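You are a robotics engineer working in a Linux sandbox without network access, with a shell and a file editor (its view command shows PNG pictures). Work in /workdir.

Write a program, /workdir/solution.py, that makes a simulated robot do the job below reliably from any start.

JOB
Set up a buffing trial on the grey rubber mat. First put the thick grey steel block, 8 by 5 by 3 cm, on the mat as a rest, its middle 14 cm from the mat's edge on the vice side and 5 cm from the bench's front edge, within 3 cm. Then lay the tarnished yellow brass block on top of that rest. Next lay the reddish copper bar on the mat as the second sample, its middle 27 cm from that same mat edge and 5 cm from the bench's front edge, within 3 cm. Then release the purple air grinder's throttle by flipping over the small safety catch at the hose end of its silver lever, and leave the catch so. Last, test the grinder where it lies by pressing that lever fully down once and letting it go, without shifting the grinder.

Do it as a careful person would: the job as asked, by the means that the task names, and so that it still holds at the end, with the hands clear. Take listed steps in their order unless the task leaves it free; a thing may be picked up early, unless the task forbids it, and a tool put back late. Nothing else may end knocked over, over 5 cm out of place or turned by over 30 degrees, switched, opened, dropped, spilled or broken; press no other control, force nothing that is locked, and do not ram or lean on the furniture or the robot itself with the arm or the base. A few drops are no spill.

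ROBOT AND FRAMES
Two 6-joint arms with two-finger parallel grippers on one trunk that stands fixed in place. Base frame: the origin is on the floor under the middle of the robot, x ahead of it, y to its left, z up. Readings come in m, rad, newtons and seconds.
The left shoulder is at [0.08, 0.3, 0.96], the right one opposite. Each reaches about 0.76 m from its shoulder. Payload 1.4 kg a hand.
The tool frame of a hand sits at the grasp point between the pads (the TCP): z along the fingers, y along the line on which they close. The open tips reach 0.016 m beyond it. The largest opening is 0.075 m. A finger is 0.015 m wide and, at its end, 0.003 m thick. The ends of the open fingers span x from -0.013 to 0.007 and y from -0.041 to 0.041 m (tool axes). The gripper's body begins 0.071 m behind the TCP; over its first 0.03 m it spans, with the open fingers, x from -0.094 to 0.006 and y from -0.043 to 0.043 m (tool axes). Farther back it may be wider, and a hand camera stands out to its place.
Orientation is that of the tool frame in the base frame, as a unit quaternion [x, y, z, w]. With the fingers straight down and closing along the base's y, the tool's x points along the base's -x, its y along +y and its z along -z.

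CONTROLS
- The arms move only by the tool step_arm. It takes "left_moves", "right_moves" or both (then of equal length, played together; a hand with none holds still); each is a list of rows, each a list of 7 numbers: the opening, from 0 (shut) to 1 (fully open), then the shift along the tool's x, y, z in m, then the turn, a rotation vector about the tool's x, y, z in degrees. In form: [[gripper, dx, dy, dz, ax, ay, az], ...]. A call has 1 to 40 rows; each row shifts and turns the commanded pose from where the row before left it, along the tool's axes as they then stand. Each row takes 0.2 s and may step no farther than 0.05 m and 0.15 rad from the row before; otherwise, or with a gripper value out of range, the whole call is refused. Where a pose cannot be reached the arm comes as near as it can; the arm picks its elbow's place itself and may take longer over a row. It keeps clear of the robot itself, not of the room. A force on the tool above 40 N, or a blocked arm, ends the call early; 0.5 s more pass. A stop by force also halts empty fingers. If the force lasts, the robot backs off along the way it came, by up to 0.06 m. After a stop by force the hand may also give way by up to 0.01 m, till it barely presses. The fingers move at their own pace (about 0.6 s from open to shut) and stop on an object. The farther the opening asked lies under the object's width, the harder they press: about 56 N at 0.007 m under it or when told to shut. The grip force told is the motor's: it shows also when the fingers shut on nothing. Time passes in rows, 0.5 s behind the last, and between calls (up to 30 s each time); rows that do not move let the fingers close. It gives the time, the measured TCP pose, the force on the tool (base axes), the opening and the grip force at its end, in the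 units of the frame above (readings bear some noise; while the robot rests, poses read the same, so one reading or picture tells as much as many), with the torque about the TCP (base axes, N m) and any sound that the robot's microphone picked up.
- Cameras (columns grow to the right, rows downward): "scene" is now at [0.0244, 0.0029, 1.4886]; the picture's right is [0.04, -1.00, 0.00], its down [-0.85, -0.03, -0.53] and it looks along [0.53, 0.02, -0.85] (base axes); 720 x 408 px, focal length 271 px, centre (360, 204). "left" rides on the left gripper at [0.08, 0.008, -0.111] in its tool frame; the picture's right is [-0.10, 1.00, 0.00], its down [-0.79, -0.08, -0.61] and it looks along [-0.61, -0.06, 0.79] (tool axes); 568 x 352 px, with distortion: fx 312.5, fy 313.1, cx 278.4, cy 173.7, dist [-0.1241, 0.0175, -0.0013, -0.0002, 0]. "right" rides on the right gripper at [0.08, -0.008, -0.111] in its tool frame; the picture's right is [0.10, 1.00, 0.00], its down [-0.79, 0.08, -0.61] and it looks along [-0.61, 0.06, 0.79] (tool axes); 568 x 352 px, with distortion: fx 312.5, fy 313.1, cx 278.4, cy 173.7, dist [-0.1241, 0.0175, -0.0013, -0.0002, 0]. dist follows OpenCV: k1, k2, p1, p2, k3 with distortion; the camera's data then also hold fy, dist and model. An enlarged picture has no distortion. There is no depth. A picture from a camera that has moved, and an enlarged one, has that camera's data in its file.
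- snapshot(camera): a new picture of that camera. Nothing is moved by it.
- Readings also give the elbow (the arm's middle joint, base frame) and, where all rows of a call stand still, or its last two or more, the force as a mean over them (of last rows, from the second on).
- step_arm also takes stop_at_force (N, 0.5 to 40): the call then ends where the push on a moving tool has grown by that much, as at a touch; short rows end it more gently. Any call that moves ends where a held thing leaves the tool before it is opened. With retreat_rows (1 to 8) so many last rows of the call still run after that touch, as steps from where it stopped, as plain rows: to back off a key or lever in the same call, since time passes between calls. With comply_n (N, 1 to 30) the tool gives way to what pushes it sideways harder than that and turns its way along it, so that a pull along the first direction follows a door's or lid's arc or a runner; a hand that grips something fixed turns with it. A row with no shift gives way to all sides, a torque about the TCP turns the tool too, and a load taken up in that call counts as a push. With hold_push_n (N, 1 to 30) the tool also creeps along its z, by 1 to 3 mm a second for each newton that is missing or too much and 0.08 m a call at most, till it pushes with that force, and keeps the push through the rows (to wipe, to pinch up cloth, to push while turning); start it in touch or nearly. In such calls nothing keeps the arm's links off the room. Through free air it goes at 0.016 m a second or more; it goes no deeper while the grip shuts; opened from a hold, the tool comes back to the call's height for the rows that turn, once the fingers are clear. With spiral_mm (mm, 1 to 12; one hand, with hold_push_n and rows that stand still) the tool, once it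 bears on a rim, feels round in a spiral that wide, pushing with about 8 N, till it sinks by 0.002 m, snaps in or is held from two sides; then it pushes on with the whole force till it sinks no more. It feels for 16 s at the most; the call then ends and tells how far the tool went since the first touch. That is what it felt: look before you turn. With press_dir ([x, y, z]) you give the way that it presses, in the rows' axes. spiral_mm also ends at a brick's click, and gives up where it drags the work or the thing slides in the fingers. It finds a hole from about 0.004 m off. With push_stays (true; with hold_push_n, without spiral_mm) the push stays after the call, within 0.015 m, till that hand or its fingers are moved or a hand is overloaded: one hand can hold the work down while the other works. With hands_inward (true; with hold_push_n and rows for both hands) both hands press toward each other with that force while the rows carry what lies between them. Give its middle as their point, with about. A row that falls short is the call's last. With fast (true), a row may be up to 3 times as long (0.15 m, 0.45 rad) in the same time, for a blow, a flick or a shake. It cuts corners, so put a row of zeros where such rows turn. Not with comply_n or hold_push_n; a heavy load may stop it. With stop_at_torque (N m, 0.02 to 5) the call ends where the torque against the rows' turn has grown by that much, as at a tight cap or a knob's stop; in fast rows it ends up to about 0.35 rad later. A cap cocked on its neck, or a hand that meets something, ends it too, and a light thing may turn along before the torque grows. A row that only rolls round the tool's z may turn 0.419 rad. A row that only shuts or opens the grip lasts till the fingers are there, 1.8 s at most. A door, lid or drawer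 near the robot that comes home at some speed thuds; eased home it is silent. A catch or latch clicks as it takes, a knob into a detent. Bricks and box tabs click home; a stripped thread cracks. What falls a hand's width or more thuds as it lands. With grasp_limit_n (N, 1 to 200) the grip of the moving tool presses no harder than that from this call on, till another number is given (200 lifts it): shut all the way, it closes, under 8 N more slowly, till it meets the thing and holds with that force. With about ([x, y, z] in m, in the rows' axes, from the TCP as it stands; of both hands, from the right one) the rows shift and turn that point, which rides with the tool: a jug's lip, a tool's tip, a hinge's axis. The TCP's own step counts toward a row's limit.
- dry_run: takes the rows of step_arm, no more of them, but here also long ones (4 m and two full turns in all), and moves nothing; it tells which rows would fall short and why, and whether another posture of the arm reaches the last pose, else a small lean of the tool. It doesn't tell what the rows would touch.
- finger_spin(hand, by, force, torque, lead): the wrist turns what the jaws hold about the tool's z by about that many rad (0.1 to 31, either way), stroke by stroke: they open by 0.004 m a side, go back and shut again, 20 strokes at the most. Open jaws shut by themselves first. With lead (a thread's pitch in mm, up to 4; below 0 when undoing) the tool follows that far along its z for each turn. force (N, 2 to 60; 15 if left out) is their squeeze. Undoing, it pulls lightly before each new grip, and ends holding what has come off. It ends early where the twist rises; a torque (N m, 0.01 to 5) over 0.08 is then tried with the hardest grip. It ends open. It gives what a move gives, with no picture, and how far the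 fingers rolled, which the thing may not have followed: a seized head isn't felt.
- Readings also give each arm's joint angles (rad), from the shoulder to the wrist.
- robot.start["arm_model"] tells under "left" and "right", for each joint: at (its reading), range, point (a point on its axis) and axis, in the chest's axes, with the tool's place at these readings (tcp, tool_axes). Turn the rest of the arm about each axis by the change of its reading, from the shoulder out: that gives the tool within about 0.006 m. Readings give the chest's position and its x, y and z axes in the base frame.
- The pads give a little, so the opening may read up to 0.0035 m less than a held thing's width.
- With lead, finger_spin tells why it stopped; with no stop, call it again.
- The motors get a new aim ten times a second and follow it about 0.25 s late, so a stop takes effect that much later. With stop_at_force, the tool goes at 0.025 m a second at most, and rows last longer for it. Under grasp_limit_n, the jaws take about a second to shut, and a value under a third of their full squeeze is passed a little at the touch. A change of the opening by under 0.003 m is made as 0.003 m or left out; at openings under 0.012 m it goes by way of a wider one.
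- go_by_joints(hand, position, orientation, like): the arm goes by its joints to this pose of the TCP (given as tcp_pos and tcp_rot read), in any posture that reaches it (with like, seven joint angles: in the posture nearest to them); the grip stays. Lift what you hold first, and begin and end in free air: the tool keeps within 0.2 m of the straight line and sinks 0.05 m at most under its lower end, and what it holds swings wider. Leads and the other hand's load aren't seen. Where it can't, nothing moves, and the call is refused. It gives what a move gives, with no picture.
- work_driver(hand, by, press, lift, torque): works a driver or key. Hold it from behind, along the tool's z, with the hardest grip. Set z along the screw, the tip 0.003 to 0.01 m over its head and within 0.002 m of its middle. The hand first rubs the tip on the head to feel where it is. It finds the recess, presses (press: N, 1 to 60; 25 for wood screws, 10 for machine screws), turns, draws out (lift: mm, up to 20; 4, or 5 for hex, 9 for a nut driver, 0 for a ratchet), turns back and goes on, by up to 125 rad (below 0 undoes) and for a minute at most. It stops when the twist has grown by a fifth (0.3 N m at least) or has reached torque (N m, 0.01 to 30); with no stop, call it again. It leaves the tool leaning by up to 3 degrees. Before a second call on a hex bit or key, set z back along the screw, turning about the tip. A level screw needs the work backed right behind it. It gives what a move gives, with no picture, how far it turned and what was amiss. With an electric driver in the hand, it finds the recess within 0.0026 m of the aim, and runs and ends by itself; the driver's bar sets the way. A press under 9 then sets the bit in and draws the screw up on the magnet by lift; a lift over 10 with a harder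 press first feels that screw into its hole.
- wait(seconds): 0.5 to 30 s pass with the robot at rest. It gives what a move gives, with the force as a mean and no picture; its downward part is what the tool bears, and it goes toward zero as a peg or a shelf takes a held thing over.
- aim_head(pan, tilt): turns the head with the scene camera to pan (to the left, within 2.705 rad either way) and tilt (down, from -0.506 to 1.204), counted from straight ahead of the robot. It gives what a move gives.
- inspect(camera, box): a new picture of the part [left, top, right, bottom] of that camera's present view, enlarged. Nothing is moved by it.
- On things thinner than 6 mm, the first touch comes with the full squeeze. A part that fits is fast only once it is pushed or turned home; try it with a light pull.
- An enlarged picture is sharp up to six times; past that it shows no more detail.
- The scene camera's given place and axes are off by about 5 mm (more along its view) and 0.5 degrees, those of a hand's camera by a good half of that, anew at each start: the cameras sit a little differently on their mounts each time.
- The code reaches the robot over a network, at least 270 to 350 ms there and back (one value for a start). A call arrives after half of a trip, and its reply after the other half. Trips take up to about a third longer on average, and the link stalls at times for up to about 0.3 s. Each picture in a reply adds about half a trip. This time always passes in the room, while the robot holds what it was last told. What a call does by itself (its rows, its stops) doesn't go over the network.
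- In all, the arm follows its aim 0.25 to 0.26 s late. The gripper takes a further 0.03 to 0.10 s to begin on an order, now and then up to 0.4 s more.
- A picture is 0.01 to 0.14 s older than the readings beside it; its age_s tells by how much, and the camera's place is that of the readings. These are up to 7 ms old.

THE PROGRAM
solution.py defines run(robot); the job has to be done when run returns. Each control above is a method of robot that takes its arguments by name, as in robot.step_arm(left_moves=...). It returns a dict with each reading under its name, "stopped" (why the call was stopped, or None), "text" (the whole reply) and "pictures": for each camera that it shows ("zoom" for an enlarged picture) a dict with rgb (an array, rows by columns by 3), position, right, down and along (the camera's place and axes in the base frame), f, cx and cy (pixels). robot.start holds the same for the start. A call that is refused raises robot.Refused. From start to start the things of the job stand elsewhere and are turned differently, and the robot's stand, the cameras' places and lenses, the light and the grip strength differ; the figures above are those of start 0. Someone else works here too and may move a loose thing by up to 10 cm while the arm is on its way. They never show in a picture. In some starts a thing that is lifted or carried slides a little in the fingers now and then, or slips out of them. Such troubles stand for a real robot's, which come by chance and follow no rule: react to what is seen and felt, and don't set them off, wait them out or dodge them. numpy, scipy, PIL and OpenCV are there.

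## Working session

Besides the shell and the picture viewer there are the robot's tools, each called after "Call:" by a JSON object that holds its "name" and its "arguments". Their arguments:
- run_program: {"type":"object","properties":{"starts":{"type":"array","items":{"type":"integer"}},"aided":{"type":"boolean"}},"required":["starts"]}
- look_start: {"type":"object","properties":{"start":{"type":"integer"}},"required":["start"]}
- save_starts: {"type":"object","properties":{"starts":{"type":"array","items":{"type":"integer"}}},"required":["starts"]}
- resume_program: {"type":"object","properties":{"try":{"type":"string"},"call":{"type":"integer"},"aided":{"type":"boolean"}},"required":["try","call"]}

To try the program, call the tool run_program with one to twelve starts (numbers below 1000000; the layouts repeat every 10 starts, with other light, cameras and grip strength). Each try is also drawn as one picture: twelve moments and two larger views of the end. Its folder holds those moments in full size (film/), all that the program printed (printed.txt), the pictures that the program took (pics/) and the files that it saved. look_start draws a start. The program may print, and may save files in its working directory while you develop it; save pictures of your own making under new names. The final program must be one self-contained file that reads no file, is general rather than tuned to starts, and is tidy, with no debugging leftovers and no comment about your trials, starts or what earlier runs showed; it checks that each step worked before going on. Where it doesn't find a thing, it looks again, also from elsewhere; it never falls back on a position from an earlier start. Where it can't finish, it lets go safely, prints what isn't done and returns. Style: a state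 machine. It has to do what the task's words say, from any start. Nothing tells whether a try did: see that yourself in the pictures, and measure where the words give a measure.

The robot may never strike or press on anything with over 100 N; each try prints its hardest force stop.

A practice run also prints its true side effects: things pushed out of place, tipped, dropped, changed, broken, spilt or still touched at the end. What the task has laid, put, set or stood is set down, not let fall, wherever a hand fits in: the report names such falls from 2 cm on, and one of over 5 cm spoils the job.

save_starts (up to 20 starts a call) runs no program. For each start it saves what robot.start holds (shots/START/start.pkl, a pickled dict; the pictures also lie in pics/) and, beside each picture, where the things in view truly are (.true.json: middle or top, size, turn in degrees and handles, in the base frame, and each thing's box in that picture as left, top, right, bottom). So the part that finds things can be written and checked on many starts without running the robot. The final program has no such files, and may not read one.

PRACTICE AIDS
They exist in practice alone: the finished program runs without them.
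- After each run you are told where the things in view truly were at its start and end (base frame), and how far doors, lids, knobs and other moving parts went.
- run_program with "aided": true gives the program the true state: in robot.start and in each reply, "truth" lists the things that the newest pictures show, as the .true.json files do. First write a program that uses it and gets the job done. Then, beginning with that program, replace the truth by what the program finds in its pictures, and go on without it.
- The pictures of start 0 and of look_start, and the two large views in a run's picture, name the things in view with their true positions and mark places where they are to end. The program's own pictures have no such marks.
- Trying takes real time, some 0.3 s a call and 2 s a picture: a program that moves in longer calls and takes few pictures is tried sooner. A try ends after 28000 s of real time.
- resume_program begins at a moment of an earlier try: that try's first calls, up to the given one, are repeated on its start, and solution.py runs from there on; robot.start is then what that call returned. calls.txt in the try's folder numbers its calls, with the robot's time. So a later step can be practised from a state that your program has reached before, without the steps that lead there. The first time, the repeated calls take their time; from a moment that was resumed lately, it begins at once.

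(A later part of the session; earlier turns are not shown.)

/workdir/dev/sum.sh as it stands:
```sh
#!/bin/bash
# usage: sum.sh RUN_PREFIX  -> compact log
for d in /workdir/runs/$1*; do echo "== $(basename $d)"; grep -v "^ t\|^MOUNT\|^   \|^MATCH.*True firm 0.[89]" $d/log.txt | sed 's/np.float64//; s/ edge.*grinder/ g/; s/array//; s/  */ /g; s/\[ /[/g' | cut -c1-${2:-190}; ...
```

Call:
{"name": "run_program", "arguments": {"starts": [5,3,31,32], "aided": true}}

```text
start 5: the program ran to its end; ended at 193 s after 91 calls; force stops 0; side effects: none; picture: runs/026_start5/film.png
truly, at the start (base frame, m): rough steel block middle [0.54, 0.121, 0.895], turned -142.0 degrees; rubber bench mat top [0.575, -0.26, 0.888], turned -90.0 degrees; tarnished brass block middle [0.645, 0.107, 0.89], turned -25.0 degrees; tarnished copper bar middle [0.578, 0.218, 0.888], turned 0.0 degrees; throttle safety catch middle [0.643, -0.137, 0.948], turned to -0.0 degrees (shut 0.0, open 65.0); throttle lever middle [0.651, -0.099, 0.942], turned to -0.0 degrees (shut 0.0, open 10.0); vice handle middle [0.374, 0.338, 0.933], turned to -39.4 degrees (shut 0.0, open 360.0); vice tommy bar middle [0.371, 0.38, 0.882], slid to -0.0 (shut 0.0, open 0.132); lamp power switch middle [0.479, -0.1, 0.767], turned to 14.0 degrees (shut -14.0, open 14.0); air hose coupler middle [0.63, -0.197, 0.908], turned -12.0 degrees; coupler locking sleeve middle [0.634, -0.176, 0.908], slid to -0.0 (shut 0.0, open 0.005); vice jaw middle [0.468, 0.338, 0.955], slid to -0.0004 (shut -0.036, open 0.07); aluminium workpiece middle [0.48, 0.335, 1.023], turned -90.0 degrees; rubber bench mat middle [0.731, -0.344, 0.884], turned -91.0 degrees; air die grinder middle [0.652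, -0.093, 0.912], turned -12.0 degrees; grinder spindle middle [0.681, 0.036, 0.909], turned to 0.0 degrees (shut 0.0, open 360.0)
truly, at the end (base frame, m): rough steel block middle [0.512, 0.093, 0.895], turned -140.0 degrees; rubber bench mat top [0.575, -0.26, 0.888], turned -90.0 degrees; tarnished brass block middle [0.645, 0.107, 0.89], turned -25.0 degrees; tarnished copper bar middle [0.578, 0.218, 0.888], turned 0.0 degrees; throttle safety catch middle [0.643, -0.137, 0.948], turned to -0.0 degrees (shut 0.0, open 65.0); throttle lever middle [0.651, -0.099, 0.942], turned to -0.0 degrees (shut 0.0, open 10.0); vice handle middle [0.374, 0.338, 0.933], turned to -39.4 degrees (shut 0.0, open 360.0); vice tommy bar middle [0.371, 0.38, 0.882], slid to -0.0 (shut 0.0, open 0.132); aluminium workpiece middle [0.48, 0.335, 1.023], turned -90.0 degrees; vice jaw middle [0.468, 0.338, 0.955], slid to -0.0004 (shut -0.036, open 0.07)
truly, parts that move: throttle safety catch turns from 0 (shut) to 65 (open) degrees: -0 at the start, -0 to -0 on the way, -0 at the end; throttle lever turns from 0 (shut) to 10 (open) degrees: -0 at the start, -0 to -0 on the way, -0 at the end; vice handle turns from 0 (shut) to 360 (open) degrees: -39.4 at the start, -39.4 to -39.4 on the way, -39.4 at the end; vice tommy bar slides from 0 (shut) to 132 (open) mm: -0 at the start, -0 to -0 on the way, -0 at the end; lamp power switch turns from -14 (shut) to 14 (open) degrees: 14 at the start, 14 to 14 on the way, 14 at the end; coupler locking sleeve slides from 0 (shut) to 5 (open) mm: -0 at the start, -0 to -0 on the way, -0 at the end; vice jaw slides from -36 (shut) to 70 (open) mm: -0.4 at the start, -0.4 to -0.4 on the way, -0.4 at the end; grinder spindle turns from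 0 (shut) to 360 (open) degrees: 0 at the start, 0 to 0 on the way, 0 at the end
grip: the right arm was stopped in row 22 (right hand): the arm was blocked; the commanded pose is now the measured one
grip: the right arm was stopped in row 22 (right hand): the arm was blocked; the commanded pose is now the measured one
reach: the steel is no longer where it was
reach: the steel is no longer where it was
reach: the steel is no longer where it was
Not done: steel, brass, copper, catch, lever

start 3: the program ran to its end; ended at 327 s after 170 calls; force stops 0; side effects: none; picture: runs/026_start3/film.png
truly, at the start (base frame, m): rough steel block middle [0.491, 0.155, 0.895], turned 34.0 degrees; rubber bench mat top [0.525, -0.21, 0.888], turned -90.0 degrees; tarnished brass block middle [0.618, 0.163, 0.89], turned 36.0 degrees; tarnished copper bar middle [0.529, 0.266, 0.888], turned 0.0 degrees; throttle lever middle [0.601, -0.049, 0.942], turned to -0.0 degrees (shut 0.0, open 10.0); vice jaw middle [0.418, 0.388, 0.955], slid to -0.0004 (shut -0.036, open 0.07); vice handle middle [0.324, 0.388, 0.933], turned to -39.4 degrees (shut 0.0, open 360.0); vice tommy bar middle [0.321, 0.43, 0.882], slid to -0.0 (shut 0.0, open 0.132); air hose coupler middle [0.58, -0.147, 0.908], turned -12.0 degrees; coupler locking sleeve middle [0.584, -0.126, 0.908], slid to -0.0 (shut 0.0, open 0.005); fine buffing disc middle [0.635, 0.107, 0.909], turned -12.0 degrees; lamp power switch middle [0.429, -0.05, 0.767], turned to 14.0 degrees (shut -14.0, open 14.0); grinder spindle middle [0.631, 0.086, 0.909], turned to 0.0 degrees (shut 0.0, open 360.0); rubber bench mat middle [0.681, -0.294, 0.884], turned -91.0 degrees; air die grinder middle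 [0.602, -0.043, 0.912], turned -12.0 degrees; steel bushing middle [0.725, 0.088, 0.888], turned -90.0 degrees
truly, at the end (base frame, m): rough steel block middle [0.497, -0.078, 0.903], turned -83.0 degrees; rubber bench mat top [0.525, -0.21, 0.888], turned -90.0 degrees; tarnished brass block middle [0.503, -0.089, 0.928], turned -75.0 degrees; tarnished copper bar middle [0.529, 0.266, 0.888], turned 0.0 degrees; throttle lever middle [0.601, -0.049, 0.942], turned to -0.0 degrees (shut 0.0, open 10.0); vice handle middle [0.324, 0.388, 0.933], turned to -39.4 degrees (shut 0.0, open 360.0); vice tommy bar middle [0.321, 0.43, 0.882], slid to -0.0 (shut 0.0, open 0.132); aluminium workpiece middle [0.43, 0.385, 1.023], turned -90.0 degrees; vice jaw middle [0.418, 0.388, 0.955], slid to -0.0004 (shut -0.036, open 0.07)
truly, parts that move: throttle lever turns from 0 (shut) to 10 (open) degrees: -0 at the start, -0 to -0 on the way, -0 at the end; vice jaw slides from -36 (shut) to 70 (open) mm: -0.4 at the start, -0.4 to -0.4 on the way, -0.4 at the end; vice handle turns from 0 (shut) to 360 (open) degrees: -39.4 at the start, -39.4 to -39.4 on the way, -39.4 at the end; vice tommy bar slides from 0 (shut) to 132 (open) mm: -0 at the start, -0 to -0 on the way, -0 at the end; coupler locking sleeve slides from 0 (shut) to 5 (open) mm: -0 at the start, -0 to -0 on the way, -0 at the end; lamp power switch turns from -14 (shut) to 14 (open) degrees: 14 at the start, 14 to 14 on the way, 14 at the end; grinder spindle turns from 0 (shut) to 360 (open) degrees: 0 at the start, 0 to 0 on the way, 0 at the end; throttle safety catch turns from 0 (shut) to 65 (open) degrees: -0 at the start, -0 to -0 on the way, -0 at the end
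search: the steel is not to be seen
search: the steel is not to be seen
search: the steel is not to be seen
search: the steel is not to be seen
search: the steel is not to be seen
Not done: steel, brass, copper, catch, lever

start 31: the program ran to its end; ended at 270 s after 121 calls; force stops 0; side effects: none; picture: runs/026_start31/film.png
truly, at the start (base frame, m): rough steel block middle [0.488, 0.159, 0.895], turned -40.0 degrees; rubber bench mat top [0.525, -0.21, 0.888], turned -90.0 degrees; tarnished brass block middle [0.622, 0.182, 0.89], turned 45.0 degrees; tarnished copper bar middle [0.588, 0.26, 0.888], turned 0.0 degrees; throttle lever middle [0.601, -0.049, 0.942], turned to -0.0 degrees (shut 0.0, open 10.0); vice jaw middle [0.418, 0.388, 0.955], slid to -0.0004 (shut -0.036, open 0.07); vice handle middle [0.324, 0.388, 0.933], turned to -39.4 degrees (shut 0.0, open 360.0); air hose coupler middle [0.58, -0.147, 0.908], turned -12.0 degrees; coupler locking sleeve middle [0.584, -0.126, 0.908], slid to -0.0 (shut 0.0, open 0.005); fine buffing disc middle [0.635, 0.107, 0.909], turned -12.0 degrees; grinder spindle middle [0.631, 0.086, 0.909], turned to 0.0 degrees (shut 0.0, open 360.0); lamp power switch middle [0.429, -0.05, 0.767], turned to 14.0 degrees (shut -14.0, open 14.0); rubber bench mat middle [0.681, -0.294, 0.884], turned -91.0 degrees; air die grinder middle [0.602, -0.043, 0.912], turned -12.0 degrees; steel bushing middle [0.725, 0.088, 0.888], turned -90.0 degrees; stainless rag can middle [0.75, 0.29, 0.971], turned -90.0 degrees
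truly, at the end (base frame, m): rough steel block middle [0.502, -0.074, 0.903], turned -82.0 degrees; rubber bench mat top [0.525, -0.21, 0.888], turned -90.0 degrees; tarnished brass block middle [0.622, 0.182, 0.89], turned 45.0 degrees; tarnished copper bar middle [0.588, 0.26, 0.888], turned 0.0 degrees; throttle lever middle [0.601, -0.049, 0.942], turned to -0.0 degrees (shut 0.0, open 10.0); vice handle middle [0.324, 0.388, 0.933], turned to -39.4 degrees (shut 0.0, open 360.0); vice tommy bar middle [0.321, 0.43, 0.882], slid to -0.0 (shut 0.0, open 0.132); aluminium workpiece middle [0.43, 0.385, 1.023], turned -90.0 degrees; vice jaw middle [0.418, 0.388, 0.955], slid to -0.0004 (shut -0.036, open 0.07)
truly, parts that move: throttle lever turns from 0 (shut) to 10 (open) degrees: -0 at the start, -0 to -0 on the way, -0 at the end; vice jaw slides from -36 (shut) to 70 (open) mm: -0.4 at the start, -0.4 to -0.4 on the way, -0.4 at the end; vice handle turns from 0 (shut) to 360 (open) degrees: -39.4 at the start, -39.4 to -39.4 on the way, -39.4 at the end; coupler locking sleeve slides from 0 (shut) to 5 (open) mm: -0 at the start, -0 to -0 on the way, -0 at the end; grinder spindle turns from 0 (shut) to 360 (open) degrees: 0 at the start, 0 to 0 on the way, 0 at the end; lamp power switch turns from -14 (shut) to 14 (open) degrees: 14 at the start, 14 to 14 on the way, 14 at the end; vice tommy bar slides from 0 (shut) to 132 (open) mm: -0 at the start, -0 to -0 on the way, -0 at the end; throttle safety catch turns from 0 (shut) to 65 (open) degrees: -0 at the start, -0 to -0 on the way, -0 at the end
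reach: the hand's picture does not match the bench
reach: the brass is no longer where it was
clear: the left arm cannot reach that far
reach: the hand's picture does not match the bench
reach: the hand's picture does not match the bench
Not done: brass, copper, catch, lever

start 32: the program ran to its end; ended at 380 s after 201 calls; force stops 0; side effects: none; picture: runs/026_start32/film.png
truly, at the start (base frame, m): rough steel block middle [0.511, 0.207, 0.895], turned -173.0 degrees; rubber bench mat top [0.525, -0.16, 0.888], turned -90.0 degrees; tarnished brass block middle [0.606, 0.208, 0.89], turned -180.0 degrees; tarnished copper bar middle [0.568, 0.281, 0.888], turned 0.0 degrees; throttle lever middle [0.601, 0.001, 0.942], turned to -0.0 degrees (shut 0.0, open 10.0); vice jaw middle [0.418, 0.438, 0.955], slid to -0.0004 (shut -0.036, open 0.07); vice handle middle [0.324, 0.438, 0.933], turned to -39.4 degrees (shut 0.0, open 360.0); vice tommy bar middle [0.321, 0.48, 0.882], slid to -0.0 (shut 0.0, open 0.132); aluminium workpiece middle [0.43, 0.435, 1.023], turned -90.0 degrees; air hose coupler middle [0.58, -0.097, 0.908], turned -12.0 degrees; fine buffing disc middle [0.635, 0.157, 0.909], turned -12.0 degrees; grinder spindle middle [0.631, 0.136, 0.909], turned to 0.0 degrees (shut 0.0, open 360.0); rubber bench mat middle [0.681, -0.244, 0.884], turned -91.0 degrees; coupler locking sleeve middle [0.584, -0.076, 0.908], slid to -0.0 (shut 0.0, open 0.005); lamp power switch middle [0.429, 0.0, 0.767], turned to 14.0 degrees (shut -14.0, open 14.0); air die grinder middle [0.602, 0.007, 0.912], turned -12.0 degrees
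truly, at the end (base frame, m): rough steel block middle [0.504, -0.028, 0.903], turned 98.0 degrees; rubber bench mat top [0.525, -0.16, 0.888], turned -90.0 degrees; tarnished brass block middle [0.507, -0.03, 0.928], turned 105.0 degrees; tarnished copper bar middle [0.507, -0.162, 0.896], turned -67.0 degrees; throttle lever middle [0.601, 0.001, 0.942], turned to -0.0 degrees (shut 0.0, open 10.0); vice handle middle [0.324, 0.438, 0.933], turned to -39.4 degrees (shut 0.0, open 360.0); vice tommy bar middle [0.321, 0.48, 0.882], slid to -0.0 (shut 0.0, open 0.132); aluminium workpiece middle [0.43, 0.435, 1.023], turned -90.0 degrees; vice jaw middle [0.418, 0.438, 0.955], slid to -0.0004 (shut -0.036, open 0.07)
truly, parts that move: throttle lever turns from 0 (shut) to 10 (open) degrees: -0 at the start, -0 to -0 on the way, -0 at the end; vice jaw slides from -36 (shut) to 70 (open) mm: -0.4 at the start, -0.4 to -0.4 on the way, -0.4 at the end; vice handle turns from 0 (shut) to 360 (open) degrees: -39.4 at the start, -39.4 to -39.4 on the way, -39.4 at the end; vice tommy bar slides from 0 (shut) to 132 (open) mm: -0 at the start, -0 to -0 on the way, -0 at the end; grinder spindle turns from 0 (shut) to 360 (open) degrees: 0 at the start, 0 to 0 on the way, 0 at the end; coupler locking sleeve slides from 0 (shut) to 5 (open) mm: -0 at the start, -0 to -0 on the way, -0 at the end; lamp power switch turns from -14 (shut) to 14 (open) degrees: 14 at the start, 14 to 14 on the way, 14 at the end; throttle safety catch turns from 0 (shut) to 65 (open) degrees: -0 at the start, -0 to -0 on the way, -0 at the end
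search: the steel is not to be seen
search: the steel is not to be seen
choose: no safe way was found to move the steel
choose: no safe way was found to move the steel
choose: no safe way was found to move the steel
Not done: steel, brass, catch, lever
```

```bash
cd /workdir; dev/sum.sh 026 150 | grep -v "^REFIND.*float\|^SURVEY"
```

```text
== 026_start3
PLAN steel left q 0 tilt 45 lean 0 to [50. -140. 23.] -83 1s
PLAN steel left q 0 tilt 49 lean 0 to [50. -140. 23.] -83 0s
LOAD d06 [1.2 -0.9 -0.8] [-0. 0. -0.] 0.95
PLAN brass left q 0 tilt 53 lean -20 to [49.8 -144.4 48. ] -76 4s
PLAN brass left q 0 tilt 49 lean -20 to [49.8 -144.4 48. ] -76 2s
LOAD d11 [0. 0. 0.] [0. 0. 0.] 0.16
PRINT search: the steel is not to be seen
PRINT search: the steel is not to be seen
PRINT search: the steel is not to be seen
PRINT search: the steel is not to be seen
PRINT search: the steel is not to be seen
PRINT Not done: steel, brass, copper, catch, lever
== 026_start31
PLAN steel left q 2 tilt 49 lean 0 to [50. -140. 23.] 97 1s
PLAN steel left q 2 tilt 45 lean 0 to [50. -140. 23.] 97 0s
LOAD d06 [-1.3 -2.9 -1.7] [0. -0.4 -0. ] 0.86
PLAN brass left q 3 tilt 29 lean 6 to [60. 60. 10.] 30 4s
PLAN brass left q 0 tilt 45 lean -12 to [51.6 -138.3 48. ] -67 3s
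MATCH d10 False firm 0.53 err [-21.8 6.8 -50.3][2.2 12.3 -1. ] 1.0s
PRINT reach: the hand's picture does not match the bench
PLAN brass left q 0 tilt 45 lean -12 to [51.6 -138.3 48. ] -66 4s
MATCH d12 True firm 0.61 err [-41.3 13.7 -72.1][-0.9 16.2 -1.5] 1.3s
REFIND brass None
PRINT reach: the brass is no longer where it was
PRINT clear: the left arm cannot reach that far
PLAN brass left q 0 tilt 45 lean -12 to [51.5 -138.4 48. ] -66 4s
MATCH d14 False firm 0.39 err [-21.8 6.8 -50.3][2.2 12.3 -1. ] 1.4s
PRINT reach: the hand's picture does not match the bench
PLAN brass left q 0 tilt 45 lean -12 to [51.5 -138.3 48. ] -66 6s
MATCH d16 False firm 0.39 err [-21.8 6.8 -50.3][2.2 12.3 -1. ] 1.7s
PRINT reach: the hand's picture does not match the bench
PRINT Not done: brass, copper, catch, lever
== 026_start32
PLAN steel left q 0 tilt 40 lean 0 to [50. -140. 23.] -82 1s
PLAN steel left q 0 tilt 45 lean 0 to [50. -140. 23.] -82 0s
LOAD d06 [-0.9 2.2 -4.7] [-0. -4.2 0. ] 0.87
PLAN brass left q 0 tilt 45 lean -6 to [53.9 -143.4 48. ] -75 1s
PLAN brass left q 0 tilt 45 lean -6 to [53.9 -143.4 48. ] -75 1s
LOAD d11 [-1.2 1.3 -0.9] [-0. -2.6 0. ] 0.99
MATCH d12 True firm 0.75 err [-7.1 2.1 0.4][-1.4 0.2 0.1] 1.1s
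PLAN copper left q 0 tilt 49 lean 0 to [50. -270. 16.] -67 1s
PLAN copper left q 0 tilt 53 lean 0 to [50. -270. 16.] -67 0s
LOAD d16 [0.3 -2.2 -3.6] [-0. -1.2 0. ] 0.98
PRINT search: the steel is not to be seen
PRINT search: the steel is not to be seen
PRINT choose: no safe way was found to move the steel
PRINT choose: no safe way was found to move the steel
PRINT choose: no safe way was found to move the steel
PRINT Not done: steel, brass, catch, lever
== 026_start5
PLAN steel right q 0 tilt 49 lean 0 to [50. -140. 23.] 83 1s
PLAN steel right q 0 tilt 49 lean 0 to [50. -140. 23.] 83 0s
PRINT grip: the right arm was stopped in row 22 (right hand): the arm was blocked; the commanded pose is now the measured one
PLAN steel right q 0 tilt 49 lean 0 to [50. -140. 23.] 83 1s
PLAN steel right q 0 tilt 49 lean 0 to [50. -140. 23.] 83 0s
PRINT grip: the right arm was stopped in row 22 (right hand): the arm was blocked; the commanded pose is now the measured one
PLAN steel right q 0 tilt 45 lean 0 to [50. -140. 23.] 76 1s
REFIND steel None
PRINT reach: the steel is no longer where it was
PLAN steel right q 0 tilt 45 lean 0 to [50. -140. 23.] 76 1s
REFIND steel None
PRINT reach: the steel is no longer where it was
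PLAN steel right q 0 tilt 45 lean 0 to [50. -140. 23.] 76 1s
REFIND steel None
PRINT reach: the steel is no longer where it was
PRINT Not done: steel, brass, copper, catch, lever
```

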